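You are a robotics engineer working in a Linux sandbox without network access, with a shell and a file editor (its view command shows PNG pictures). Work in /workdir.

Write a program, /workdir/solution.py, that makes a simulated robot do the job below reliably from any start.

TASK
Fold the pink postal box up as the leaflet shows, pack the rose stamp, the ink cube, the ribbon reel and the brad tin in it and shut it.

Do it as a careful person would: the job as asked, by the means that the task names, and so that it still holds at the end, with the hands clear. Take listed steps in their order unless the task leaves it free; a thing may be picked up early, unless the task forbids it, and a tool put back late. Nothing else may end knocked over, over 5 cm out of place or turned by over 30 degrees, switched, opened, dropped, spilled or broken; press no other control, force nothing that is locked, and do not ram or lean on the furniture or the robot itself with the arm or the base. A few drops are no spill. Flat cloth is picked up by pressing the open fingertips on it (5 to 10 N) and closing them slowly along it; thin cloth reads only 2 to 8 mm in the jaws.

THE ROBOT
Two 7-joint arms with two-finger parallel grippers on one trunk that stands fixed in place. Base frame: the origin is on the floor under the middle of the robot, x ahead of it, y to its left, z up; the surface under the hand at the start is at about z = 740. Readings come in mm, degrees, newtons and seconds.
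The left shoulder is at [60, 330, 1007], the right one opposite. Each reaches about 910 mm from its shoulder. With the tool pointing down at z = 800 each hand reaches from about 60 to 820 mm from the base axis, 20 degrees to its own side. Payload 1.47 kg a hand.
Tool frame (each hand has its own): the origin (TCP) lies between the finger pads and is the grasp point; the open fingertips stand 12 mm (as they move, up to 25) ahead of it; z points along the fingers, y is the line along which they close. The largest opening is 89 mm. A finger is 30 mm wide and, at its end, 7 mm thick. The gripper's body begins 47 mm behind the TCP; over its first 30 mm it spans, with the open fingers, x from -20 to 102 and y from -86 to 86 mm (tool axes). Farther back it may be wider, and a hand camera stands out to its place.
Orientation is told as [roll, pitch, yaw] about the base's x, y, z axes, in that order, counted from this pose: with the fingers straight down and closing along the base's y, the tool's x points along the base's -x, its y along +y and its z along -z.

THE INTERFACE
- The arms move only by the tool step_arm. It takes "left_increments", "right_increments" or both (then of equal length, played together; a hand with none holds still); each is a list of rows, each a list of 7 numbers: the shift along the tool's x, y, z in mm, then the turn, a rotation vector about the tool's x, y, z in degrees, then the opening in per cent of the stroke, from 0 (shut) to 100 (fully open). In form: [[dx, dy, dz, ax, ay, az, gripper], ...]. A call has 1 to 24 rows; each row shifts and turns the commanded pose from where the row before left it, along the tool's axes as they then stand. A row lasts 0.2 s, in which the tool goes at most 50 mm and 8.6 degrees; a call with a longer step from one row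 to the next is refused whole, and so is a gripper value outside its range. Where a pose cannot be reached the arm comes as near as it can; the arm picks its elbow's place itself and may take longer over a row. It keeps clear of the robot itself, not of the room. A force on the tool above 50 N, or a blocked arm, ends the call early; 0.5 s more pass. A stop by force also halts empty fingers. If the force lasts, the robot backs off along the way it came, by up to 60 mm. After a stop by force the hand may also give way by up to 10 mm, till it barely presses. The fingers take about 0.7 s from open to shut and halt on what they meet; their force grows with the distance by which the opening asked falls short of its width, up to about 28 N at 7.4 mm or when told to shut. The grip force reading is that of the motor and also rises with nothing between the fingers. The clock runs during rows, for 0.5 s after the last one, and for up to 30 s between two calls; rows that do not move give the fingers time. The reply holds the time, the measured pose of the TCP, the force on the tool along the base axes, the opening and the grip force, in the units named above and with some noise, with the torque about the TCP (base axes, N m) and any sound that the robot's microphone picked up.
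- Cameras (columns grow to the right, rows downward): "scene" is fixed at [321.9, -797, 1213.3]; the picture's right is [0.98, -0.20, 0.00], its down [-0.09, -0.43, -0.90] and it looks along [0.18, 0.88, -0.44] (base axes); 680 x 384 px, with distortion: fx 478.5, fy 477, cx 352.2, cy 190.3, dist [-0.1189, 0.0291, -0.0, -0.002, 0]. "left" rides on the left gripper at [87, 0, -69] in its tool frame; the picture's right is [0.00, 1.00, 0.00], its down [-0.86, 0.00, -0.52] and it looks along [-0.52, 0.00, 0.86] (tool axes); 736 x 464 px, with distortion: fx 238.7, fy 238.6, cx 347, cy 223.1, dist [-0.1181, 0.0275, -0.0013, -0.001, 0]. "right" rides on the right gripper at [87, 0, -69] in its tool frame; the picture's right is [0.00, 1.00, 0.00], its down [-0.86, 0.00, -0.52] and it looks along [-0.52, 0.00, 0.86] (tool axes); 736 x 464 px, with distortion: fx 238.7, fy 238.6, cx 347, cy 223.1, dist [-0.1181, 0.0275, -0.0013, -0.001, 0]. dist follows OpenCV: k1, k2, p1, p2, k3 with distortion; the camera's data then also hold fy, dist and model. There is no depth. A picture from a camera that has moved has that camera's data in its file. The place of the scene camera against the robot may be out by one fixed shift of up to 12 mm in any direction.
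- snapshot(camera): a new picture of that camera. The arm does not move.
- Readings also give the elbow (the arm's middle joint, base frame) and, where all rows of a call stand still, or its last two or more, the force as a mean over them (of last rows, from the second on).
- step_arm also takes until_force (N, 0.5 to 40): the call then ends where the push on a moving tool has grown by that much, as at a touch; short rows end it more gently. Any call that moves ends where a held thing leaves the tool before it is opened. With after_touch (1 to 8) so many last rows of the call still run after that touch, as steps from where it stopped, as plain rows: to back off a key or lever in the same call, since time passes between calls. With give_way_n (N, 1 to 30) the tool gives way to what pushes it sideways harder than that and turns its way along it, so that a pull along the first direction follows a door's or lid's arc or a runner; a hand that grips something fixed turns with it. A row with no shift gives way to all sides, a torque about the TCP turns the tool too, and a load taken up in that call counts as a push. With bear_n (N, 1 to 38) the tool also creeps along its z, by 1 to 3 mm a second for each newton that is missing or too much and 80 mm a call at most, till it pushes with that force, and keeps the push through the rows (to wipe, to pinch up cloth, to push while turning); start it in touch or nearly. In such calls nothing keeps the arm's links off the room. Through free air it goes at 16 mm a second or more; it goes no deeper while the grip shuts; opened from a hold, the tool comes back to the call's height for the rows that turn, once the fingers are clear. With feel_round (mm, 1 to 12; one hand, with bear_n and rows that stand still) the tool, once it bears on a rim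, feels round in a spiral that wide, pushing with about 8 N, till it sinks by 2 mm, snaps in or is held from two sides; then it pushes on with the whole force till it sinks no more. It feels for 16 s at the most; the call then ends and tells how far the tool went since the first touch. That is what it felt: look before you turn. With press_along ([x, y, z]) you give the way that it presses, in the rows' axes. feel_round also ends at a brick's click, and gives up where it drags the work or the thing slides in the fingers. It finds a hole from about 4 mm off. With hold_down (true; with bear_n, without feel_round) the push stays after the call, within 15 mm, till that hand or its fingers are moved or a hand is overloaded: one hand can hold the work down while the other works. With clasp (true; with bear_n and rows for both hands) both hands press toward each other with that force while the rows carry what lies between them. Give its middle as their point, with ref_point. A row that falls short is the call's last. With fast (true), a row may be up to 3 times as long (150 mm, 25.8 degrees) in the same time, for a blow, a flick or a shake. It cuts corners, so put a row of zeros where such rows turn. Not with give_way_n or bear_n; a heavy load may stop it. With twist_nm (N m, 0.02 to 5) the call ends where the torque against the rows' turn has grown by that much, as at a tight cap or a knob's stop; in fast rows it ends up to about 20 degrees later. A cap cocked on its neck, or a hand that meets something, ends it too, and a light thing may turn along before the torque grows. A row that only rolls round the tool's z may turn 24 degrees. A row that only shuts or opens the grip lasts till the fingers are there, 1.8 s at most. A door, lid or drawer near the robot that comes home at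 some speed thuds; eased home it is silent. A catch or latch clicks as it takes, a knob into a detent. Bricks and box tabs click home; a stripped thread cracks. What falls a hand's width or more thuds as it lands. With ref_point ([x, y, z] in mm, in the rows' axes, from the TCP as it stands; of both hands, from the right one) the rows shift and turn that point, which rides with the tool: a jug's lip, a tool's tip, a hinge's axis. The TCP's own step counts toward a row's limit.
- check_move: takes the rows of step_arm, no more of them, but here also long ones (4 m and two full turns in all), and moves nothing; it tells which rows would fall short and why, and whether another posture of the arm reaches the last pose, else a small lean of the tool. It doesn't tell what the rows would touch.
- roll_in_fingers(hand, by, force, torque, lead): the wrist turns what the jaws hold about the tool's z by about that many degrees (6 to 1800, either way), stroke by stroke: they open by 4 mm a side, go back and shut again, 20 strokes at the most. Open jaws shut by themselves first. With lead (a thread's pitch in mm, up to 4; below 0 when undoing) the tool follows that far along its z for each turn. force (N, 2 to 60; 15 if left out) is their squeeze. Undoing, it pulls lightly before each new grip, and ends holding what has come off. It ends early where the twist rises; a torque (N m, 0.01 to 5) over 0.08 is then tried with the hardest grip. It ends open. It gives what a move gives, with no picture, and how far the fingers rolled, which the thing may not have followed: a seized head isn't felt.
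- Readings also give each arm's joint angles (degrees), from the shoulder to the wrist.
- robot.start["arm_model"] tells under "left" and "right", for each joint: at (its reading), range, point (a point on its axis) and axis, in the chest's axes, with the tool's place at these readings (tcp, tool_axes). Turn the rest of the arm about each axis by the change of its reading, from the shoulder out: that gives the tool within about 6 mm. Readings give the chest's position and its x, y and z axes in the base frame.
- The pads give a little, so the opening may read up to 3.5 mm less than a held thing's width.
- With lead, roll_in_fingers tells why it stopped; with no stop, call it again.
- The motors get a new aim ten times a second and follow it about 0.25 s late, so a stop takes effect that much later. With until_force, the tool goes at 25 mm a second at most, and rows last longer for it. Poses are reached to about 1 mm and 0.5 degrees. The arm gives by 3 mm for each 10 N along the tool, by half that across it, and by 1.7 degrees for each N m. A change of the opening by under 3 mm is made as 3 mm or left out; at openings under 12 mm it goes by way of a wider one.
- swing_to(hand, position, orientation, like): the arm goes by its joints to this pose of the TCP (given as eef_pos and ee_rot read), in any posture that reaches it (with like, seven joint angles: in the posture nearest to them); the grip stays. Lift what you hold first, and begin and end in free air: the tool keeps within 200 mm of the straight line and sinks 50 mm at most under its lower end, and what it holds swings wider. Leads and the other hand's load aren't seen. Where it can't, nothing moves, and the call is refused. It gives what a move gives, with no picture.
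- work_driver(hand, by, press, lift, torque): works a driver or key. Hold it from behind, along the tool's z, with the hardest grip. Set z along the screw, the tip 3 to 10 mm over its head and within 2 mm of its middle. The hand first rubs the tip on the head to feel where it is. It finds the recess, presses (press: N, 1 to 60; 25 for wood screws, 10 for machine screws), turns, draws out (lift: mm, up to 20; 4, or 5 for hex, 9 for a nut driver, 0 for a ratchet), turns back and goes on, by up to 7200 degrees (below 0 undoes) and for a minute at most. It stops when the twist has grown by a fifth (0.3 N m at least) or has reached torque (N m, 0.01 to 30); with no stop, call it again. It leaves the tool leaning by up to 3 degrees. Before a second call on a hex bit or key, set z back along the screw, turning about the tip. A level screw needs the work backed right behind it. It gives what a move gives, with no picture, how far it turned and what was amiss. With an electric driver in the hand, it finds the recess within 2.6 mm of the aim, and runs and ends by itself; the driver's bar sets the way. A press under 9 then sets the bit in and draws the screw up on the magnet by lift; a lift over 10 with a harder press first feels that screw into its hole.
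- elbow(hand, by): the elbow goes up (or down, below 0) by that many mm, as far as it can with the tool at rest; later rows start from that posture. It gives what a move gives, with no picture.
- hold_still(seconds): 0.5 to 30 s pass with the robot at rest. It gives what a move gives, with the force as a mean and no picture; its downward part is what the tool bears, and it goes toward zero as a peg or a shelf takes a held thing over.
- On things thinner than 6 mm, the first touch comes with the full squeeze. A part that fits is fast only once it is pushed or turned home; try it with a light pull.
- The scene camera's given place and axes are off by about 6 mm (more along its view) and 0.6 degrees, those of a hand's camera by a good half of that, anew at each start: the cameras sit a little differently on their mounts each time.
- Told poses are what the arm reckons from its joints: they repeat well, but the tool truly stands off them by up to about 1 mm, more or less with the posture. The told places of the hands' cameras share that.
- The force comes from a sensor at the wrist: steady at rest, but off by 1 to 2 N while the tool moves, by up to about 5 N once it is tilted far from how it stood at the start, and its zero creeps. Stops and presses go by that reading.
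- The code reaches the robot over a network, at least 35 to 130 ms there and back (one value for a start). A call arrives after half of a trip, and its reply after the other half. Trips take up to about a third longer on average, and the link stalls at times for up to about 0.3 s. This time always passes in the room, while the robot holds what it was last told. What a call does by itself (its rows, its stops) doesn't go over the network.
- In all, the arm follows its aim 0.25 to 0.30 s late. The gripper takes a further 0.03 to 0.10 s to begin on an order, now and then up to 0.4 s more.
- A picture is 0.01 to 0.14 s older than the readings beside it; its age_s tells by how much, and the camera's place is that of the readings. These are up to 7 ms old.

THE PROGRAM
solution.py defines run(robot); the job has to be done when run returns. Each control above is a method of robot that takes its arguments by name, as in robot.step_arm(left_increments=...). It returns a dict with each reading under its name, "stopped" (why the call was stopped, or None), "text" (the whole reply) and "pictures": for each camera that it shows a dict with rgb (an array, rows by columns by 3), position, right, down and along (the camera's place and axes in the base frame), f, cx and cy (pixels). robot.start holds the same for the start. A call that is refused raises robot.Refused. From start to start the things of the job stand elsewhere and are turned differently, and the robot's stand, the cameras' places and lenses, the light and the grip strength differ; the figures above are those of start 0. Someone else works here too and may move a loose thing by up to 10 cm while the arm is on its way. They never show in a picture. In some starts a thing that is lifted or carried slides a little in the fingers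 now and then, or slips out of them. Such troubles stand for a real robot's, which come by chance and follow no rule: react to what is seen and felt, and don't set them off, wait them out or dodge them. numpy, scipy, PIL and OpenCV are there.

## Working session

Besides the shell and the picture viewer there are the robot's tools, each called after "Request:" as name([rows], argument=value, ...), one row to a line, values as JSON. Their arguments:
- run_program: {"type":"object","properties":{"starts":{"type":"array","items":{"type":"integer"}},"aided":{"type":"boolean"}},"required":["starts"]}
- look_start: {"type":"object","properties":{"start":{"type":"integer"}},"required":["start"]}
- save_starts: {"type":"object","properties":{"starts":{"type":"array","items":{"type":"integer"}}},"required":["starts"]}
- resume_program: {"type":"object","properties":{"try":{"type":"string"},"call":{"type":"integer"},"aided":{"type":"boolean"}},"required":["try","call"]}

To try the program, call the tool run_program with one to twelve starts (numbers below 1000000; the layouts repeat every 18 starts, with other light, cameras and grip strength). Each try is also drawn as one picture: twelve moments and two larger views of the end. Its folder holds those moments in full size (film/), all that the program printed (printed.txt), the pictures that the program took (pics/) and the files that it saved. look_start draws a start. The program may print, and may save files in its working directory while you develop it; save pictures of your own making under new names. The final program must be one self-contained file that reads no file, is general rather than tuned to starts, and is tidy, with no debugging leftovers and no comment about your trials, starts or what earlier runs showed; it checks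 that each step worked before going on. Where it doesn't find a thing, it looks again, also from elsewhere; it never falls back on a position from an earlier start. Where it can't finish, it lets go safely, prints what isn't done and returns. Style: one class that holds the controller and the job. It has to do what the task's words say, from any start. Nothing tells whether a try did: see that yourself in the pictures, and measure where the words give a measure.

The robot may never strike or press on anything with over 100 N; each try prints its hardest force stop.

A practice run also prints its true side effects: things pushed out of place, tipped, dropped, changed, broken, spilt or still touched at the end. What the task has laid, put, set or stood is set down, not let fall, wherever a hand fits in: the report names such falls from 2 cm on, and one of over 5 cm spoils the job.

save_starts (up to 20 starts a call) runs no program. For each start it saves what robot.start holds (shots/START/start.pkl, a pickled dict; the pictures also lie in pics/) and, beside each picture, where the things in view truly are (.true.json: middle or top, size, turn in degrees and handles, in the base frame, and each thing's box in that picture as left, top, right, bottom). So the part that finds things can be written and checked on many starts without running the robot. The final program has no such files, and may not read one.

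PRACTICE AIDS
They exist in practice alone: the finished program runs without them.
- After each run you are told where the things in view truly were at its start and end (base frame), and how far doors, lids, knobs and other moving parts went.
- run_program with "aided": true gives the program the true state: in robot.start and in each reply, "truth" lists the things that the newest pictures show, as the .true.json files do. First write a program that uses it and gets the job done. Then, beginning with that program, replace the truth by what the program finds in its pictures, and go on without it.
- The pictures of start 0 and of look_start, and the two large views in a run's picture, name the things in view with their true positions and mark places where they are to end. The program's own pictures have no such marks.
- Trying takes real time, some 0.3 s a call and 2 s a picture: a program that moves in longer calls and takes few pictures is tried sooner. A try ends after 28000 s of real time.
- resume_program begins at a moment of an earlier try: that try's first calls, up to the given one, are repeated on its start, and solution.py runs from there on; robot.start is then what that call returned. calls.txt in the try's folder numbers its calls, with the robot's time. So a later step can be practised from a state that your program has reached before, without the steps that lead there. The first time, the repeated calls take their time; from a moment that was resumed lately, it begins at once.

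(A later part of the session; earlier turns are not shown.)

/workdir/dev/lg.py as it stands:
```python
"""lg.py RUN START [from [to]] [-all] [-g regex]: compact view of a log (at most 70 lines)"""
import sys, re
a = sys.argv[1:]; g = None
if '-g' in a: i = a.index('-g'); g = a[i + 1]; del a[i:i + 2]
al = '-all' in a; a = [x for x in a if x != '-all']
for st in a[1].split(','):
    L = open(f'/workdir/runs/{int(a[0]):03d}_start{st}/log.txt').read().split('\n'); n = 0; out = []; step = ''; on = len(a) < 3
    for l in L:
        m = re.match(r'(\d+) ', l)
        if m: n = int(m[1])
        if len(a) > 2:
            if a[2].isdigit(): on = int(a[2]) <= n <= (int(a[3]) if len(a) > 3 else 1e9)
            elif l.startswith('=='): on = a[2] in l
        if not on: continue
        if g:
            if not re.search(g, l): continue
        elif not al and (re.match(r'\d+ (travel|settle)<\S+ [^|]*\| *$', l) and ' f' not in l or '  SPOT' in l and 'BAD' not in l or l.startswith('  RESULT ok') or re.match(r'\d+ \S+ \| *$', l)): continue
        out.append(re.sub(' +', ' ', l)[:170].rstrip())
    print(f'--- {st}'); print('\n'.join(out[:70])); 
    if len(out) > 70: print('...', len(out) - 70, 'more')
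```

```bash
cd /workdir; cat src/f_fold.py
```

```text
    # ------------------------------------------------------------------ holding the box

    def hold_floor(self, hand, spot):
        """Presses the box's floor to the table with fingertips that lean out of the way."""
        if self.holding == (hand, spot) and self.force(hand)[2] > 20:
            return
        self.let_go()
        axes = tool(180, (0, 35 * np.sign(spot[1])))
        self.travel({hand: self.at((*spot, 75), axes)})
        self.look()
        self.go(hand, self.at((*spot, 75), axes), self.at((*spot, 14), axes))
        self.holding = (hand, spot)
        self.go(hand, self.at((*spot, -4), axes), step=4, until_force=3)
        for force in (28, 32):
            self.go(hand, self.bearing(hand, Z * force), step=5)
        if self.force(hand)[2] < 22 or not 0 < self.tip(hand)[2] < 11:
            raise RuntimeError("the fingertips don't bear on the box's floor")

    def hold_front(self, place):
        """Takes the front wall between the fingers, draws the tray to `place` and holds it down."""
        hand, axes = self.front_hand, tool(180)
        if self.holding != (hand, 'front'):
            self.let_go()
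            self.travel({hand: self.at((0, 78.3, 75), axes, 32)})
            self.look()
            self.go(hand, self.at((0, 78.3, 60), axes, 32))
            self.lower(hand, self.at((0, 78.3, 22), axes, 32))
            self.holding = (hand, 'front')
            if not 7 < self.grip(hand, 0) < 14:
                raise RuntimeError('the front wall is not between the fingers')
        if np.linalg.norm((self.place - place) * (1, 1, 3)) > 15:
            self.draw(hand, (0, 78.3, 22), axes, place)
        self.go(hand, self.loaded(hand, self.at((0, 78.3, 22), axes), Z * 10))

    def let_go(self):
        """Takes the hand that holds the box off it."""
        if self.holding:
            (hand, spot), self.holding = self.holding, None
            if spot == 'front':
                self.go(hand, self.bearing(hand, np.zeros(3)))
                self.grip(hand, 32)
            self.withdraw(hand, 100)

    # ------------------------------------------------------------------ folding the tray

    def finger_back(self, crease, out, axes):
        """For a shut upright hand: a function that gives the pose with its back so far out
        from a crease and its tip so high."""
        offset = np.round(-out @ axes) * 7
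        return lambda far, high: self.at(crease + out * far + Z * high, axes, 0, offset)

    def lift_edge(self, hand, crease, out, width, axes, push, stiffness, top):
        """Raises a flat panel: the back of a finger slides over the table against its cut
        edge, presses on that and swings about the crease. A finger that rides up on the
        card draws back first. Returns the table's height."""
        def arc(angle):
            c, s = cos_sin(angle)
            bending = min(190, stiffness * angle) / width
            force = (out * c + Z * s) * push + (out * s - Z * c) * bending
            pose = self.shifted(hand, (out * (c - 1) + Z * s) * width)
            return self.loaded(hand, pose, force - self.force(hand))

        finger, holder = self.finger_back(crease, out, axes), self.holding[0]
        self.go(hand, finger(width + 3.5, 75), finger(width + 3.5, 27))
        self.lower(hand, finger(width + 3.5, 3.5))
        self.settle(hand)
        for probe in (0, -1.2, -2.4, -3.6):
            self.go(hand, *[finger(width + 3.5, probe)] * 2)
            if self.force(hand)[2] > 1.5:
                break
        level = self.tip(hand)[2]
        digs_in = self.give(hand, out)[2] < 0
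        for _ in range(24):
            felt, height = self.force(hand) @ out, self.tip(hand)[2] - level
            if felt > push - 1:
                break
            aim = Z * 3.5
            if height > .65:
                aim = out * -6
            elif felt > 3.5 or height < .25 or self.force(hand)[2] > 2.5:
                aim = aim + out * min(felt + 4, 4.5 if digs_in and felt < 3.5 else push + 1)
            self.move({hand: [self.bearing(hand, aim)] * 2,
                       holder: [self.bearing(holder, Z * 31 - out * .45 * felt)]})
        self.go(hand, *map(arc, sweep(0, top, 7)))
        self.move({hand: [finger(width + 8, width * cos_sin(top)[1] - 4), finger(width + 8, 7)],
                   holder: [self.bearing(holder, Z * 31)]})
        return level

    def fold_side(self, side):
        """Folds a side wall so far over that it springs back to upright. One that nearly
        stands is folded less far, since the ears of a wall that leans in can't swing."""
        def on_wall(angle, pushing=True):
            c, s = cos_sin(angle)
            if angle <= 90:
                pose = finger(51 * c + 1.5 * s, max(low, 51 * s - np.interp(angle, [30, 60], [6.5, 9])))
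                force = out * np.interp(angle, [30, 50, 90], [9, 6, 4])
            else:
                radius = np.interp(angle, [90, 110], [42, 38])
                pose = finger(radius * c + 1.5 * s, 1.5 + radius * s - 1.5 * c)
                force = (out * s - Z * c) * np.interp(angle, [90, 130, 164], [5, 8, 16])
            return self.loaded(hand, pose, force * pushing)

        out = X * SIGN[side]
        facing_front = side == 'near' and self.to_box(np.zeros(3))[1] < -20
        end = SIGN['front' if facing_front else 'back']
        hand, holder = (self.front_hand, self.back_hand)[::end]
        axes = tool(end * (180 + 90 * SIGN[side]))
        if not self.holding:
            self.park(hand)
        self.hold_floor(holder, (-30 * SIGN[side], -25 * end))
        self.travel({hand: self.at(145 * out + (0, 35 * end, 75), axes)})
        self.look(side)
        low = 5
        if self.angles[side] < 15:
            push = 14 if side == 'far' else 13
            low = .7 + self.lift_edge(hand, 81.5 * out + 35 * end * Y, out, 51, axes, push, 11, 48)
        finger = self.finger_back(81.5 * out + 48 * end * Y, out, axes)
        self.go(hand, finger(58, self.tip(hand)[2]), finger(57, low + 2), finger(51, low + 2),
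                *map(on_wall, (12, 19, 26, 34, 42, 52)))
        if self.angles[side] < 50 and self.force(hand) @ out < 1.5:
            self.go(hand, finger(30, 65))
            return False
        most = 164 if self.angles[side] < 70 else 156
        self.go(hand, *map(on_wall, (64, 77, 90, *sweep(90, most, 12))))
        self.wait(5)
        self.go(hand, *(on_wall(angle, False) for angle in (140, 122, 105, 98, 92, 86, 80, 70)),
                finger(24, 75))
        self.angles.update({side: 89, f'{side} back ear': -36, f'{side} front ear': -36})
        self.look(side, f'{side} back ear', f'{side} front ear')
        return self.angles[side] > 82

    def fold_ear(self, side, end):
        """Sweeps an ear far in, so that it springs back to square with its wall."""
        def on_ear(angle, height):
            c, s = cos_sin(angle)
            outside = 1.5 + 15 * abs(c) + 12 * abs(s)
            return finger(85 - 36 * s + outside * c, 78.3 + 36 * c + outside * s, height)

        def finger(x, y, z):
            return self.at((x * SIGN[side], y * SIGN[end], z), axes)

        name, axes = f'{side} {end} ear', tool(180, (0, 10 * SIGN[end]))
        hand, holder = (self.front_hand, self.back_hand)[::SIGN[end]]
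        self.hold_floor(holder, (-30, 25) if end == 'back' else (0, -40))
        start = min(self.angles[name], 0) - 15
        self.travel({hand: on_ear(start, 75)})
        self.go(hand, on_ear(start, 55))
        self.lower(hand, on_ear(start, 27), 6)
        self.go(hand, *(on_ear(angle, np.interp(angle, [0, 60], [27, 19]))
                        for angle in sweep(start, 158, 16)))
        self.wait(4)
        path = [on_ear(angle, 19) for angle in sweep(158, 65, 24)]
        if end == 'front':
            path += [finger(120, 118, 32), *(finger(x, 60, 38) for x in (122, 106, 99, 95, 95, 99, 103, 112))]
        self.go(hand, *path, self.above(path[-1], 75 - self.to_box(path[-1].position)[2] + 24))
        self.angles[name] = 90
        self.look(name)
        return 80 < self.angles[name] < 105

    def over_front(self, inner, height, gap):
        """The pose with a finger on each side of the front wall, the inner pad at y = `inner`."""
        return self.at((30, inner + gap / 2, height), tool(180, (15, 0)), gap)

    def roll_over(self):
        """Raises the front wall and rolls the inner wall over the ears. A wall that is
        rolled part way is taken astride. Returns whether the card followed the fingers."""
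        def raising(angle):
            (c, s), radius = cos_sin(angle), np.interp(angle, [18, 41, 70], [63, 65, 68])
            return self.loaded(hand, finger(radius * c, 1.5 + radius * s), (Y * s - Z * c) * 3.5)

        def rolling(angle, radius, outer=None):
            c, s = cos_sin(angle)
            inner, height = 80 - radius * s + 1.5 * c, 63 + radius * c + 1.5 * s
            return jaws(inner + 7, height, 0) if outer is None else jaws(inner, height, outer - inner)

        def astride(outer, height, gap, lean):
            return self.at((30, outer, height), tool(180, (0, lean)), gap, -Y * gap / 2)

        hand, jaws = self.front_hand, self.over_front
        self.hold_floor(self.back_hand, (0, -40))
        finger = self.finger_back(vec(30, 81.5, 0), Y, tool(180))
        stages = [(95, 33, 98), (115, 33, 93), (135, 34, 86), (155, 35, 84)]
        if self.angles['rim'] + self.angles['inner'] < 60:
            self.travel({hand: finger(115, 75)})
            flat = self.angles['front'] < 20
            if flat:
                self.look('front', 'rim', 'inner')
            if flat and self.angles['inner'] < 20:
                self.lift_edge(hand, vec(30, 139.4, 0), Y, 51.7, tool(180), 10, 4, 76)
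            self.go(hand, *(finger(y - 81.5, z) for y, z in
                            [(199, 7), (192, 6), (183, 8), (176, 13), (167, 17), (154, 18), (143, 20)]))
            if flat and self.force(hand)[1] < 2:
                self.go(hand, finger(90, 25), finger(115, 75))
                return False
            self.go(hand, *map(raising, (25, 33, 42, 55, 68, 81)), jaws(77, 76, 0), jaws(62, 76, 0))
            self.go(hand, rolling(75, 38))
            self.go(hand, *(jaws(50.7, 74.3, gap) for gap in (9, 18, 27, 36, 48)))
        else:
            self.travel({hand: astride(135, 80, STROKE, 55)})
            self.lower(hand, astride(135, 32, STROKE, 55))
            self.go(hand, astride(104, 42, STROKE, 55), astride(86, 48, STROKE, 55), step=8)
            self.go(hand, *(astride(86, 48, gap, lean) for gap, lean in
                            [(70, 55), (52, 55), (44, 50), (40, 38), (37, 24), (35, 10)]))
            del stages[:2]
        self.angles.update(front=50, rim=30, inner=76)
        for stage in stages:
            self.go(hand, rolling(*stage), step=6)
            if self.force(hand)[2] > 22:
                raise RuntimeError('the inner wall jams')
        self.go(hand, jaws(67, 28, 16), step=3)
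        return True

    def click_home(self):
        """Presses on the rim and strokes the inner wall down till its tabs click into their slots."""
        def on_rim(height, force=0):
            return self.loaded(helper, self.at((-58, 77, height), tool(-90, (0, -20))), Z * force)

        def press_rim(force):
            if abs(self.force(helper)[2] - force) > 3:
                self.go(helper, *[self.bearing(helper, Z * force)] * 2)

        hand, helper, jaws = self.front_hand, self.back_hand, self.over_front
        aside = self.at((-58, 0, 110), tool(-90, (0, -20)))
        self.let_go()
        self.go(helper, self.at((-58, -40, 90), tool(-110, (0, -30))),
                self.at((-58, 40, 85), tool(-90, (0, -20))), on_rim(70), on_rim(62))
        self.settle(helper)
        self.move({helper: [on_rim(58, 8)] * 2, hand: [jaws(66.7, 27, 16)] * 2})
        for gap in (9, 10, 8, 10, 9, 11) * 2:
            self.move({helper: [on_rim(56, 18)] * 3, hand: [jaws(68.7, 25, 14)] * 3})
            self.move({helper: [on_rim(54, 26)] * 3, hand: [jaws(82.7 - gap, 23, gap)] * 3})
            for force, height in ((36, 22), (41, 18), (43, 15)):
                if 'click' not in self.sounds:
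                    press_rim(force)
                    self.go(hand, *[jaws(82.7 - gap, height, gap)] * 2)
            if 'click' in self.sounds:
                break
        else:
            self.go(helper, on_rim(60), aside)
            raise RuntimeError("the inner wall's tabs don't click home")
        self.go(hand, *[jaws(69, 20, 18)] * 2)
        press_rim(36)
        self.wait(4)
        self.go(helper, on_rim(60), aside)
        self.go(hand, *[jaws(62, 20, 32)] * 2, jaws(62, 90, 32))

    def fold_front(self):
        """Folds the front wall and its inner wall, and sees that they stay."""
        if 'click' not in self.sounds:
            if not self.roll_over():
                return False
            self.click_home()
        self.angles.update(front=90, rim=90, inner=90)
        self.travel({self.back_hand: self.at((0, -130, 170), tool(-135))})
        self.travel({self.front_hand: self.over_front(62, 90, 32)})
        self.look('front')
        if self.angles['front'] < 75:
            self.sounds = ''
            raise RuntimeError('the front wall has sprung open')
        self.angles.update(dict.fromkeys(self.loose, 90))
        self.loose, self.tray_place = [], self.place
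        return True

    # ------------------------------------------------------------------ folding the lid

    def raise_back(self):
        """Tips the tray to get a finger under the lid, and swings lid and back wall upright."""
        def tipped(angle):
            tilt = turn(X, -angle)
            return self.at(83 * Y + tilt @ (0, -4.7, 22), tilt @ tool(180))

        def under_lid(angle, radius=220):
            _, along, inward = lid_frame(angle)
            clear = 1.5 + 7 * abs(cos_sin(angle - 45)[0])
            return self.at(along * radius - inward * clear + (0, -81.5, 1.5), axes)

        hand, axes = self.back_hand, tool(-180, (0, -45))
        self.hold_front(self.tray_place)
        self.travel({hand: self.at((0, -365, 70), axes)})
        self.look('back')
        self.go(self.front_hand, *map(tipped, (0, 3, 6, 9, 12, 14)))
        self.go(hand, self.at((0, -360, 19), axes), self.at((0, -302, 19), axes), step=20)
        self.go(self.front_hand, *map(tipped, (10, 6, 3, 0)))
        self.hold_front(self.place)
        self.go(hand, *map(under_lid, sweep(8, 98, 10)))
        self.wait(3)
        self.go(hand, *map(under_lid, sweep(98, 30, 12)), under_lid(26, 290))
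        self.angles['back'] = 35
        self.look_at_lid('lid')
        return self.angles['back'] > 25

    def look_at_lid(self, *unsure):
        """Looks from where the edges of the wings and the flap show against the table."""
        self.travel({self.back_hand: self.at((0, -235, 235), tool(-90))})
        self.look('back', *unsure)

    def pinch(self, hand, name):
        self.loosen(name)
        if not 1.5 < self.grip(hand, 0) < 8:
            raise RuntimeError(f'the {name} is not between the fingers')

    def fold_wing(self, side):
        """Pinches a wing and rolls it so far that it springs back to just past square with the
        lid, or it would land on the side wall. A wing that stands already is taken nearer to
        its edge, where the inner finger lets it go farther."""
        def on_wing(angle, gap, distance=120):
            c, s = cos_sin(angle)
            out = X * SIGN[side] * c + inward * s
            point = crease + X * SIGN[side] * 77 + along * distance + out * radius
            return self.at(point, tool_along(out * SIGN[side], -along), gap)

        hand, name, (x, y, yaw) = self.back_hand, f'{side} wing', self.tray_place
        if side == 'near':
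            x, yaw = min(x + 30, 450), 10 * self.mirror
        self.hold_front((x, y, yaw))
        crease, along, inward = lid_frame(self.angles['back'], self.angles['lid'])
        start = self.angles[name]
        radius, most, enough = (43, 154, 92) if start < 60 else (47, 158, 90)
        self.travel({hand: on_wing(start, 50, 230)})
        self.go(hand, on_wing(start, 50), step=30)
        self.pinch(hand, name)
        self.go(hand, *(on_wing(angle, 0) for angle in sweep(start, most, 8)))
        self.wait(6)
        self.go(hand, *(on_wing(angle, 0) for angle in sweep(most, 100, 8)))
        self.grip(hand, 36)
        self.go(hand, on_wing(100, 36, 235))
        self.angles.update({name: 90, 'flap': -20})
        self.look_at_lid(name, 'flap')
        return enough < self.angles[name] < 100

    def fold_flap(self):
        """Pinches the flap and folds it. It is left a little open, to lock when tucked in."""
        def on_flap(opening, angle, gap, radius=10):
            crease, along, inward = lid_frame(opening, self.angles['lid'])
            c, s = cos_sin(angle)
            out = along * c + inward * s
            return self.at(crease + along * 152.9 + out * radius, tool_along(X, -out), gap)

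        hand, rest, start = self.back_hand, self.angles['back'], self.angles['flap']
        self.hold_front(self.tray_place)
        facing = max(start, -10)
        self.travel({hand: on_flap(rest, facing, 62, 80)})
        self.go(hand, on_flap(rest, facing, 62), step=30)
        self.pinch(hand, 'flap')
        self.go(hand, *(on_flap(*stage, 0) for stage in np.linspace((rest, facing), (18, 115), 17)))
        self.wait(4)
        self.go(hand, *(on_flap(*stage, 0) for stage in np.linspace((18, 115), (rest, 67), 8)[1:]))
        self.grip(hand, 28)
        self.go(hand, on_flap(rest, 67, 28, 80))
        self.angles.update(back=rest - 3, flap=65)
        self.look_at_lid('flap')
        return 55 < self.angles['flap'] < 78

    def shut(self):
        """Swings the lid over against a backstop, tucks the flap in and presses the lid home."""
        def front_tip(point, lean):
            return self.at(point, tool(180, (0, lean)), 0, (0, 7, 0))

        def on_lid(angle, distance, lean, gap=0):
            crease, along, inward = lid_frame(min(angle, 89), max(angle - 89, 0))
            axes = tool(-180, (0, -lean))
            corners = [-Y * (gap / 2 + 7), -Y * (gap / 2 if gap else -7)]
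            offset = max(corners, key=lambda corner: axes @ corner @ inward)
            return self.at(crease + along * distance - inward * 1.5, axes, gap, offset)

        def astride(angle):
            crease, along, inward = lid_frame(89, angle - 89)
            upper = crease + along * np.interp(angle, [115, 155], [62, 66]) - inward * 1.5
            span = upper - (0, -83.5 - np.interp(angle, [115, 155], [14, 0]), 38)
            gap, lean = np.linalg.norm(span), np.degrees(np.arctan2(span[2], span[1]))
            return self.at(upper, tool(-180, (0, -lean)), gap, -Y * gap / 2)

        def on_flap(angle, flap, radius=18, clear=0):
            crease, along, inward = lid_frame(89, angle - 89)
            c, s = cos_sin(flap)
            return front_tip(crease + along * 152.9 + (along * c + inward * s) * radius
                             + (along * s - inward * c) * (1.5 + clear), 32)

        def press(paths, force):
            if self.move(paths, until_force=force):
                raise RuntimeError('the lid jams')

        if not all(self.packed(name) or self.pack(name) for name in THINGS):
            return False
        front, back = self.front_hand, self.back_hand
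        self.travel({front: front_tip((0, 160, 110), 50), back: on_lid(25, 260, 30)})
        self.look('back')
        low = np.clip(self.angles['back'] + .73 * self.angles['lid'] - 11, 14, 30)
        self.move({front: [front_tip((0, y, 40), 50) for y in (100, 88, 83.5)],
                   back: [on_lid(low, 220, 60), on_lid(low, 135, 60)]})
        self.go(back, *(on_lid(angle, np.interp(angle, [30, 60, 115], [135, 130, 62]),
                               np.interp(angle, [30, 70, 120], [60, 65, 50]))
                        for angle in sweep(low, 115, 6)))
        self.go(back, *(on_lid(118, 62, 52, gap) for gap in (18, 36, 54, 71)), astride(121))
        press({back: list(map(astride, sweep(121, 155, 4.3)))}, 10)
        self.go(front, front_tip((0, 125, 60), 50), front_tip((0, 135, 120), 30))
        self.angles.update(back=89, lid=62, flap=68)
        self.look('lid')
        reached = np.clip(self.angles['back'] + self.angles['lid'], 130, 165)
        self.move({front: [on_flap(reached, 55, 28, 15)], back: [astride(min(reached + 1, 157))]})
        self.go(front, *(self.loaded(front, on_flap(reached, flap), Y * (flap - 60) / 8)
                         for flap in (65, 76, 87, 97, 106)))
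        angles = sweep(reached, 169, 3)
        press({front: [self.loaded(front, on_flap(angle, 109), Y * 6) for angle in angles],
               back: list(map(astride, angles))}, 14)
        self.go(front, self.shifted(front, (0, 10, 6)), self.shifted(front, (0, 30, 46)))
        self.go(back, *map(astride, (172, 175, 178, 181)), until_force=12)
        self.wait(3)
        self.go(back, self.shifted(back, (0, -8, 10)), self.shifted(back, (0, -48, 70)))
        self.angles.update(back=89, lid=91, flap=88)
        self.travel({front: self.at((15, 150, 170), tool(180)), back: self.at((15, -150, 170), tool(-180))})
        self.look('lid', 'back')
        if self.angles['back'] + self.angles['lid'] < 168:
            self.angles.update(back=50, lid=45, flap=65)
            raise RuntimeError('the lid has sprung open')
        return True

    # ------------------------------------------------------------------ the job

    def back_off(self):
        """Sets down what is carried, lets go of the box and takes both hands away."""
        if self.carrying:
            hand, pose = self.way_back
            if self.pose(hand).gap > THINGS[self.carrying].width - 7:
                self.set_down(hand, pose)
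            self.carrying = None
        for hand in (self.back_hand, self.front_hand):
            if not self.holding or hand != self.holding[0]:
                self.go(hand, self.pose(hand)._replace(gap=self.told[hand].gap))
                if (gap := self.pose(hand).gap) > 1:
                    self.grip(hand, STROKE if 'inner' in self.loose else min(gap + 45, STROKE))
                self.withdraw(hand, 90)
        self.let_go()
        self.park(self.front_hand)
        self.park(self.back_hand)

    def attempt(self, what, step, *arguments):
        """Does a step till its check holds. After a snag it backs off and looks first."""
        snag = None
        for _ in range(8):
            try:
                if snag:
                    self.back_off()
                    if self.things:
                        self.recheck(*self.loose)
                    if self.needs_room:
                        self.make_room(self.place)
                snag = None
                if step(*arguments):
                    return
            except (RuntimeError, self.robot.Refused) as error:
                snag = error
        raise RuntimeError(f'could not {what}' + (f': {snag}' if snag else ''))

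    def steps(self):
        """The job in the leaflet's order."""
        sides = ('far', 'near')
        return [('find the blank and the four things', self.survey),
                ('fold the near side wall', self.fold_side, 'near'),
                ('draw the blank within reach', self.place_blank),
                ('fold the far side wall', self.fold_side, 'far'),
                *((f'fold the {side} {end} ear', self.fold_ear, side, end)
                  for end in ('back', 'front') for side in sides),
                ('roll the front wall in', self.fold_front),
                ('fold the back wall', self.raise_back),
                *((f'fold the {side} wing', self.fold_wing, side) for side in sides),
                ('fold the flap', self.fold_flap),
                *((f'pack the {name}', self.pack, name) for name in THINGS),
                ('shut the lid', self.shut)]

    def work(self):
        steps = self.steps()
        try:
            for hand in HANDS:
                self.unwind(hand)
            while steps:
                self.attempt(*steps[0])
                del steps[0]
            print('The box is folded, packed and shut.')
        except (RuntimeError, self.robot.Refused) as error:
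            print(f'Stopped: {error}. Not done: ' + ', '.join(step[0] for step in steps) + '.')
            try:
                self.back_off()
            except (RuntimeError, self.robot.Refused) as error:
                print(f'The hands may not be clear: {error}.')


def run(robot):
    BoxPacker(robot).work()
```

```bash
cd /workdir; cat src/b_motion.py; cat dev/build.py; cat dev/x_drop.py
```

```text
class BoxPacker:
    """The controller and the job."""

    def __init__(self, robot):
        self.robot = robot
        self.now = robot.start
        self.arm_model = robot.start['arm_model']
        self.told = {hand: self.pose(hand) for hand in HANDS}
        self.tare = {hand: np.zeros(3) for hand in HANDS}
        self.sounds = ''
        self.holding = None
        self.carrying = self.way_back = None
        self.shunned = []
        self.front_hand, self.back_hand = HANDS
        self.mirror = 1
        self.set_place((0, 0, 0))
        self.angles = dict.fromkeys(PANELS, 0.0)
        self.loose = []
        self.needs_room = False
        self.tray_place = None
        self.edges = {name: self.panel_edges(name) for name in PANELS}
        self.mounts = {hand: np.zeros(6) for hand in HANDS}
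        self.whites = {}
        self.things = {}
        self.clutter = np.zeros((0, 3))
        self.table_edge = None

    # ------------------------------------------------------------------ poses and forces

    def pose(self, hand):
        turned = Rotation.from_euler('xyz', self.now[f'{hand}_ee_rot'], degrees=True).as_matrix()
        return Pose(vec(*self.now[f'{hand}_eef_pos']), turned @ TOOL_DOWN,
                    self.now[f'{hand}_grip_width'])

    def at(self, point, axes, gap=0, offset=(0, 0, 0)):
        """The pose that puts the fingertips' middle, or a point at `offset` from it in tool
        axes, at a point of the box frame."""
        tcp = point - axes @ (offset + Z * tip_lead(gap))
        return Pose(self.to_base(tcp), self.axes @ axes * (1, self.mirror, 1), gap)

    def tip(self, hand, offset=(0, 0, 0)):
        position, axes, gap = self.pose(hand)
        return self.to_box(position + axes * (1, self.mirror, 1) @ (offset + Z * tip_lead(gap)))

    def force(self, hand):
        return (self.now[f'{hand}_wrist_force'] - self.tare[hand]) @ self.axes

    def give(self, hand, force):
        """How far the arm gives, in the base frame, under a force on its fingertips."""
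        model, (position, axes, _) = self.arm_model[hand], self.pose(hand)
        frame, origin = np.transpose(self.now['chest axes']), vec(*self.now['chest position'])
        levers = []
        for axis, point, zero, angle in zip(model['axis'], model['point'], model['at'],
                                            self.now[f'{hand}_joint angles']):
            axis, point = frame @ axis, frame @ point + origin
            bend = turn(axis, angle - zero)
            frame, origin = bend @ frame, bend @ (origin - point) + point
            levers.append(np.cross(axis, position + 24 * axes[:, 2] - point))
        compliance = np.transpose(levers) / JOINT_STIFFNESS @ levers + .14 * np.eye(3)
        return compliance @ self.axes @ force

    def loaded(self, hand, pose, force):
        """The aim that brings the hand to `pose` against this force on it."""
        return pose._replace(position=pose.position - self.give(hand, force))

    def bearing(self, hand, force):
        """The aim at which a hand that rests on something feels this force."""
        return self.loaded(hand, self.told[hand], force - self.force(hand))

    def shifted(self, hand, shift):
        return self.told[hand]._replace(position=self.told[hand].position + self.axes @ shift)

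    # ------------------------------------------------------------------ moving

    @staticmethod
    def divide(start, path, step):
        """Fills in poses so that no step of the path is too long for one row."""
        poses = []
        for end in path:
            shift = end.position - start.position
            spin = Rotation.from_matrix(start.axes.T @ end.axes).as_rotvec(degrees=True)
            count = int(max(np.linalg.norm(shift) / step, np.linalg.norm(spin) / 8.2) - 1e-6) + 1
            poses += [Pose(start.position + shift * part, start.axes @ turn(spin, part), end.gap)
                      for part in np.arange(1, count + 1) / count]
            start = end
        return poses

    @staticmethod
    def increments(start, path):
        rows = []
        for end in path:
            shift = (end.position - start.position) @ start.axes
            spin = Rotation.from_matrix(start.axes.T @ end.axes).as_rotvec(degrees=True)
            rows.append(np.r_[shift, spin, np.clip(100 * end.gap / STROKE, 0, 100)].tolist())
            start = end
        return rows

    def take(self, reply):
        self.now = reply
        self.sounds += str(reply.get('heard', ''))
        return reply['stopped']

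    def sync(self, *hands):
        for hand in hands:
            self.told[hand] = self.pose(hand)._replace(gap=self.told[hand].gap)

    def move(self, paths, step=45, **options):
        """Plays a path of poses with each given hand. Returns whether a touch ended it.

        Card that slides off a finger stops a call like a dropped thing does. The paths
        then go on, and a hand that was pressing presses again.
        """
        restarts = 0
        while paths:
            paths = {hand: self.divide(self.told[hand], path, step) for hand, path in paths.items()}
            count = min(24, max(map(len, paths.values())))
            rows = {}
            for hand, path in paths.items():
                part = (path + path[-1:] * count)[:count]
                rows[f'{hand}_increments'] = self.increments(self.told[hand], part)
            stopped = self.take(self.robot.step_arm(**rows, **options))
            self.told.update({hand: path[:count][-1] for hand, path in paths.items()})
            if not stopped:
                self.check_arrival(*paths)
                paths = {hand: path[count:] for hand, path in paths.items() if path[count:]}
                continue
            aims, restarts = dict(self.told), restarts + 1
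            self.sync(*HANDS)
            touched = 'as much as was asked' in stopped
            if not touched and (self.carrying or restarts > 5 or 'left the tool' not in stopped):
                raise RuntimeError(stopped)
            for hand in set(HANDS) - set(paths):
                if np.linalg.norm(aims[hand].position - self.told[hand].position) > 2:
                    self.go(hand, aims[hand])
            if touched:
                return True
            row = int(re.search(r'row (\d+)', stopped)[1])
            paths = {hand: path[row - 1:] or path[-1:] for hand, path in paths.items()}
        return False

    def check_arrival(self, *hands):
        for hand in hands:
            aim, pose = self.told[hand], self.pose(hand)
            miss = pose.position - aim.position - self.give(hand, self.force(hand))
            askew = np.degrees(Rotation.from_matrix(aim.axes.T @ pose.axes).magnitude())
            if np.linalg.norm(miss) > 12 or askew > 8:
                self.sync(hand)
                raise RuntimeError(f'the {hand} hand fell short of its aim')

    def go(self, hand, *path, **options):
        return self.move({hand: path}, **options)

    def wait(self, seconds):
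        self.take(self.robot.hold_still(seconds=seconds))

    def grip(self, hand, gap):
        """Sets the jaws and returns the opening that they reach."""
        self.go(hand, *[self.told[hand]._replace(gap=gap)] * 3)
        return self.pose(hand).gap

    def settle(self, hand):
        """With the hand in free air, takes its measured pose and force as the new zero."""
        self.go(hand, self.told[hand])
        self.sync(hand)
        self.tare[hand] = vec(*self.now[f'{hand}_wrist_force'])

    def lower(self, hand, pose, force=4):
        """Brings a hand down to a pose with care for what may be in its way."""
        if self.go(hand, pose, step=5, until_force=force):
            raise RuntimeError(f'something is in the way of the {hand} hand')

    # ------------------------------------------------------------------ keeping clear

    def obstacles(self, without=None):
        """The tops of all that stands on the table, as base-frame points."""
        tops = [self.clutter]
        for name, (axes, shift) in self.panel_frames().items():
            rim = self.edges[name][2]
            flat = np.concatenate([rim, *((rim[::3] - rim.mean(0)) * part + rim.mean(0)
                                          for part in (.25, .5, .75))])
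            points = flat @ axes.T + shift
            tops.append(self.to_base(points[points[:, 2] > 6]))
        for name, (x, y, _) in self.things.items():
            if name != without:
                ring = np.transpose([*cos_sin(np.arange(0, 360, 15)), np.zeros(24)])
                tops += [ring * THINGS[name].radius * part + (x, y, TABLE + 24) for part in (.4, .95)]
        return np.concatenate(tops)

    @staticmethod
    def clearance(pose, tops):
        """How far the hand in this pose stays from posts that reach up to these points."""
        tops, least = tops[(abs(tops[:, :2] - pose.position[:2]) < 200).all(1)], 50
        for x0, x1, y, z0, z1 in hand_blocks(pose.gap):
            middle, half = vec(x0 + x1, 0, z0 + z1) / 2, vec(x1 - x0, 2 * y, z1 - z0) / 2
            level = (pose.position + pose.axes @ middle)[2]
            local = (np.minimum(tops, (np.inf, np.inf, level)) - pose.position) @ pose.axes
            least = (abs(local - middle) - half).max(1).min(initial=least)
        return least

    def stretch(self, hand, pose):
        """The level way from the shoulder to the wrist in a pose, and how long the arm has to be."""
        shoulder = vec(60, 330 * SIGN[hand], 0) + self.now['chest position']
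        arm = pose.position - 247 * pose.axes[:, 2] - shoulder
        along = arm @ pose.axes[:, 2]
        return unit(arm * (1, 1, 0)), np.hypot(along, np.sqrt(arm @ arm - along ** 2) - 76)

    def reaches(self, hand, pose):
        """Whether the arm's length and its wrist's turn suffice for a pose."""
        (x, y, _), length = self.stretch(hand, pose)
        yaw = SIGN[hand] * bearings(hand, pose.axes)[0]
        heading = SIGN[hand] * np.degrees(np.arctan2(y, x))
        return length < ARM_LENGTH and -20 < yaw < 310 and abs(yaw - heading - 180) < 150

    def drawn_in(self, hand, pose):
        """The pose, moved toward the shoulder if it is out of reach."""
        way, length = self.stretch(hand, pose)
        return pose._replace(position=pose.position - 1.2 * way * max(length - ARM_LENGTH - 4, 0))

    def route(self, hand, goal, height):
        """The way to `goal` that crosses over as low as is safe, with the fingertips at
        `height` at least, and that turns the tool the way its wrist allows."""
        start, tops = self.told[hand], self.obstacles(self.carrying)
        for level in np.arange(height, 290, 20) + TABLE + 24:
            ends = [np.r_[pose.position[:2], max(pose.position[2], level), bearings(hand, pose.axes)]
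                    for pose in (start, goal)]
            change = ends[1] - ends[0]
            count = max(np.linalg.norm(change[:3]) / 44, np.linalg.norm(change[3:]) / 7.5)
            poses = [self.drawn_in(hand, Pose(stage[:3], tool(stage[3], stage[4:]), goal.gap))
                     for stage in np.linspace(*ends, int(count) + 2)]
            if all(self.clearance(pose, tops) > 14 for pose in poses):
                break
        return [poses[0]._replace(gap=start.gap), *poses[1:], goal]

    def travel(self, goals, height=75):
        """Takes hands through free air to their goals, and keeps their elbows high."""
        for hand in goals:
            if self.wound_up(hand) and not self.carrying:
                self.park(hand)
        self.move({hand: self.route(hand, goal, height) for hand, goal in goals.items()})
        for hand in goals:
            if self.now[f'{hand}_elbow'][2] < TABLE + 380:
                self.take(self.robot.elbow(hand=hand, by=150))
        self.move({hand: [goal] for hand, goal in goals.items()})
        self.sync(*goals)
        self.tare.update({hand: vec(*self.now[f'{hand}_wrist_force']) for hand in goals})

    @staticmethod
    def rest_pose(hand):
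        return Pose(vec(380, 400 * SIGN[hand], TABLE + 290), tool(180), 0)

    def wound_up(self, hand):
        """Whether an arm has drifted into a posture in which its shoulder runs out of turn."""
        joints = self.now[f'{hand}_joint angles']
        return not -40 < joints[0] < 130 or abs(joints[2]) > 110

    def unwind(self, hand):
        with suppress(self.robot.Refused):
            self.take(self.robot.swing_to(hand=hand, position=self.rest_pose(hand).position.tolist(),
                                          orientation=[0, 0, 180], like=REST_JOINTS))
            self.sync(hand)

    def park(self, hand):
        """Takes a hand out of the other one's way."""
        pose, wound_up = self.rest_pose(hand), self.wound_up(hand)
        if np.linalg.norm(self.told[hand].position - pose.position) > 10:
            self.go(hand, *self.route(hand, pose, 75))
        if wound_up or self.wound_up(hand):
            self.unwind(hand)

    def withdraw(self, hand, distance):
        """Draws a hand back along its fingers."""
        pose = self.pose(hand)._replace(gap=self.told[hand].gap)
        self.go(hand, *(pose._replace(position=pose.position - far * pose.axes[:, 2])
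                        for far in (3, 12, distance)), step=30)

"""build.py [final] [aid=1] [until=word] [tries=n] [resume=RUN_DIR:word]"""
import sys, glob, pickle, base64, zlib
src = ''.join(open(f).read() for f in sorted(glob.glob('/workdir/src/[a-z]_*.py')))
o = dict(a.split('=', 1) if '=' in a else (a, 1) for a in sys.argv[1:])
if 'final' not in o:
    c = dict(aid=int(o.get('aid', 0)), until=o.get('until'), tries=int(o.get('tries', 9)), state=None, film=o.get('film'), trip=[(t.rsplit('#')[0], int(t.rsplit('#')[1])) for t in o.get('trip', '').split(',') if t])
    if 'resume' in o:
        d, w = o['resume'].split(':'); S = pickle.load(open(f'/workdir/runs/{d}/states.pkl', 'rb')); k = [k for k in S if w in k][0]
        c.update({'from': k, 'state': base64.b64encode(zlib.compress(pickle.dumps(S[k]))).decode()}); print('resume', d, 'call', S[k][0], k)
    src += f'\n\nCONFIG = {c!r}\n' + open('/workdir/dev/hooks.py').read()
if 'extra' in o: src += open(o['extra']).read()
open('/workdir/solution.py', 'w').write(src); compile(src, 'solution.py', 'exec')

def shut1(s):
    s.look('back'); s.look_inside(s.back_hand)
    for i, (name, dx) in enumerate(DROPS):
        if not s.packed(name, 30): continue
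        hand, take, put = s.aim_at(name, vec(0, 0, 3)); w = THINGS[name].width
        s.travel({hand: s.above(take, 55)}); s.lower(hand, take); s.grip(hand, w - 10); take = take._replace(gap=w - 10)
        s.go(hand, s.above(take, 65), step=20)
        p = s.to_base((81.5 + dx, (-35, 30)[i % 2], 0)); over = take._replace(position=np.r_[p[:2], take.position[2] + 65])
        s.go(hand, over); s.grip(hand, STROKE); s.go(hand, s.above(over._replace(gap=STROKE), 70)); s.wait(1)
        v = s.snap(hand); t = v['truth'].get(name)
        s.out('  DROPPED', s.robot.n, name, dx, t and (s.to_box(vec(*t['centre'])), t['yaw'], t['tilt']))
        s.things[name] = vec(*(t['centre'][:2] if t else p[:2]), 0)
        s.park(hand)
    s.recheck(); return True
Dev.shut = shut1
```

```bash
cd /workdir; ls runs | tail -5; cat dev/pv.py; ls runs/095_start113 runs/095_start113/pics | head -60; python3 dev/lg.py 095 113 -all | tail -50
```

```text
094_start129
094_start130
094_start132
094_start135
095_start113
"""pv.py out.png RUN:START:CALL[:x0,y0,x1,y1] ... : montage of the program's pictures by call number"""
import sys, glob, cv2, numpy as np
def files(d):
    ns = [int(l.split()[0]) for l in open(d + '/calls.txt') if 'snapshot' in l]
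    fs = [f for f in sorted(glob.glob(d + '/pics/*.png'), key=lambda f: int(f.split('/')[-1].split('_')[0])) if not f.split('/')[-1].startswith('000')]
    return dict(zip(ns[-len(fs):], fs))
if __name__ == '__main__':
    ims = []
    for a in sys.argv[2:]:
        p = a.split(':'); im = cv2.imread(files(f'/workdir/runs/{int(p[0]):03d}_start{p[1]}')[int(p[2])])
        if len(p) > 3: x0, y0, x1, y1 = map(int, p[3].split(',')); im = im[y0:y1, x0:x1]
        im = cv2.resize(im, (600, 380), interpolation=cv2.INTER_CUBIC); cv2.putText(im, ':'.join(p[:3]), (5, 18), 0, .6, (0, 255, 255), 1); ims.append(im)
    if len(ims) > 1:
        ims += [ims[0] * 0] * (len(ims) % 2); ims = [np.vstack([np.hstack(ims[i:i + 2]) for i in range(0, len(ims), 2)])]
    cv2.imwrite(sys.argv[1], ims[0])
runs/095_start113:
calls.txt
film
film.png
joints.txt
log.txt
looks.pkl
pics
printed.txt
solution.py
states.pkl

runs/095_start113/pics:
455_left.json
455_left.png
456_right.json
456_right.png
460_right.json
460_right.png
461_right.json
461_right.png
464_right.json
464_right.png
467_right.json
467_right.png
470_right.json
470_right.png
473_right.json
473_right.png
476_right.json
476_right.png
487_left.json
487_left.png
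488_right.json
488_right.png
491_left.json
491_left.png
492_right.json
492_right.png
--- 113
== shut the lid call 404
 LOOK 406 cover 0.93 cpu 0.6 err [-1.5 -1.3 -1.5] bw39 lid-13(-13) Nw101(+8)
407 park:409 F-59.8,397.6,265.0 K8.9,-369.6,128.6 | bw29 fl65 Nw93.2 Fw92.9 @418,1,-2,0
408 travel<look_inside:1026 K0.4,-0.8,147.7 g89 | fw90 wt90 iw90 N91 Nbe91 F91 Fbe89
409 travel<look_inside:1026 K-1.0,0.1,148.0 g89 |
 SPOT 410 rose stamp None [382.0, -36.0, 753.0] -92.0 tilt 0 BAD
 SPOT 411 rose stamp None [382.0, -36.0, 753.0] -92.0 tilt 0 BAD
412 travel<sight:937 K-70.3,-5.1,237.8 g89 | Ffe90
413 travel<sight:937 |
 SPOT 414 rose stamp [380. -36.8 85.5] [382.0, -36.0, 753.0] -92.0 tilt 0
 SPOT 414 ink cube [449. -38.3 0. ] [450.0, -39.0, 753.0] 178.0 tilt 0
 SPOT 414 ribbon reel [378.5 33.7 0. ] [382.0, 32.0, 753.0] 44.0 tilt 0
 SPOT 414 brad tin [452. 29.2 0. ] [453.0, 30.0, 753.0] -9.0 tilt 0
415 travel<aim_at:949 K-34.4,-39.0,67.3 g56 |
416 travel<aim_at:949 |
 SPOT 417 rose stamp [380. -21.8 13.5] [382.0, -36.0, 753.0] -92.0 tilt 0 BAD
418 travel<aim_at:949 K-33.7,-23.6,67.2 g56 |
419 travel<aim_at:949 |
 SPOT 420 rose stamp [383. -36.8 85.5] [382.0, -36.0, 753.0] -92.0 tilt 0
421 travel<aim_at:949 K-31.7,-38.7,66.3 g56 |
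422 travel<aim_at:949 |
 SPOT 423 rose stamp [381.5 -21.8 13.5] [382.0, -36.0, 753.0] -92.0 tilt 0 BAD
424 travel<aim_at:949 K-32.4,-24.1,67.9 g56 |
425 travel<aim_at:949 |
 SPOT 426 rose stamp [383. -36.8 85.5] [382.0, -36.0, 753.0] -92.0 tilt 0
 SNAG the rose stamp is not where it was
 BACKOFF
427 back_off:1464 |
428 grip<back_off:1466 K-34.5,-25.0,76.8 g89 |
429 withdraw<back_off:1467 K-52.6,-30.0,164.3 g89 |
430 back_off:1464 F-58.5,398.4,265.4 |
431 withdraw<back_off:1467 F-57.0,398.6,354.8 |
432 park:409 F-60.5,397.7,265.1 |
433 park:409 K-13.6,-401.4,264.8 |
434 travel<view_from:778 F42.0,193.4,268.7 K63.8,-185.5,268.7 |
435 travel<view_from:778 |
438 travel<view_from:778 F164.7,160.4,269.8 K182.5,-139.0,270.3 |
439 travel<view_from:778 |
 LOOK 441 cover 0.68 cpu 22.6 err [-1.4 -0.3 -0.3] bw30(+1) lid-2(-2) Fw92(-1) fl65(-0) Nw94(+1)
```

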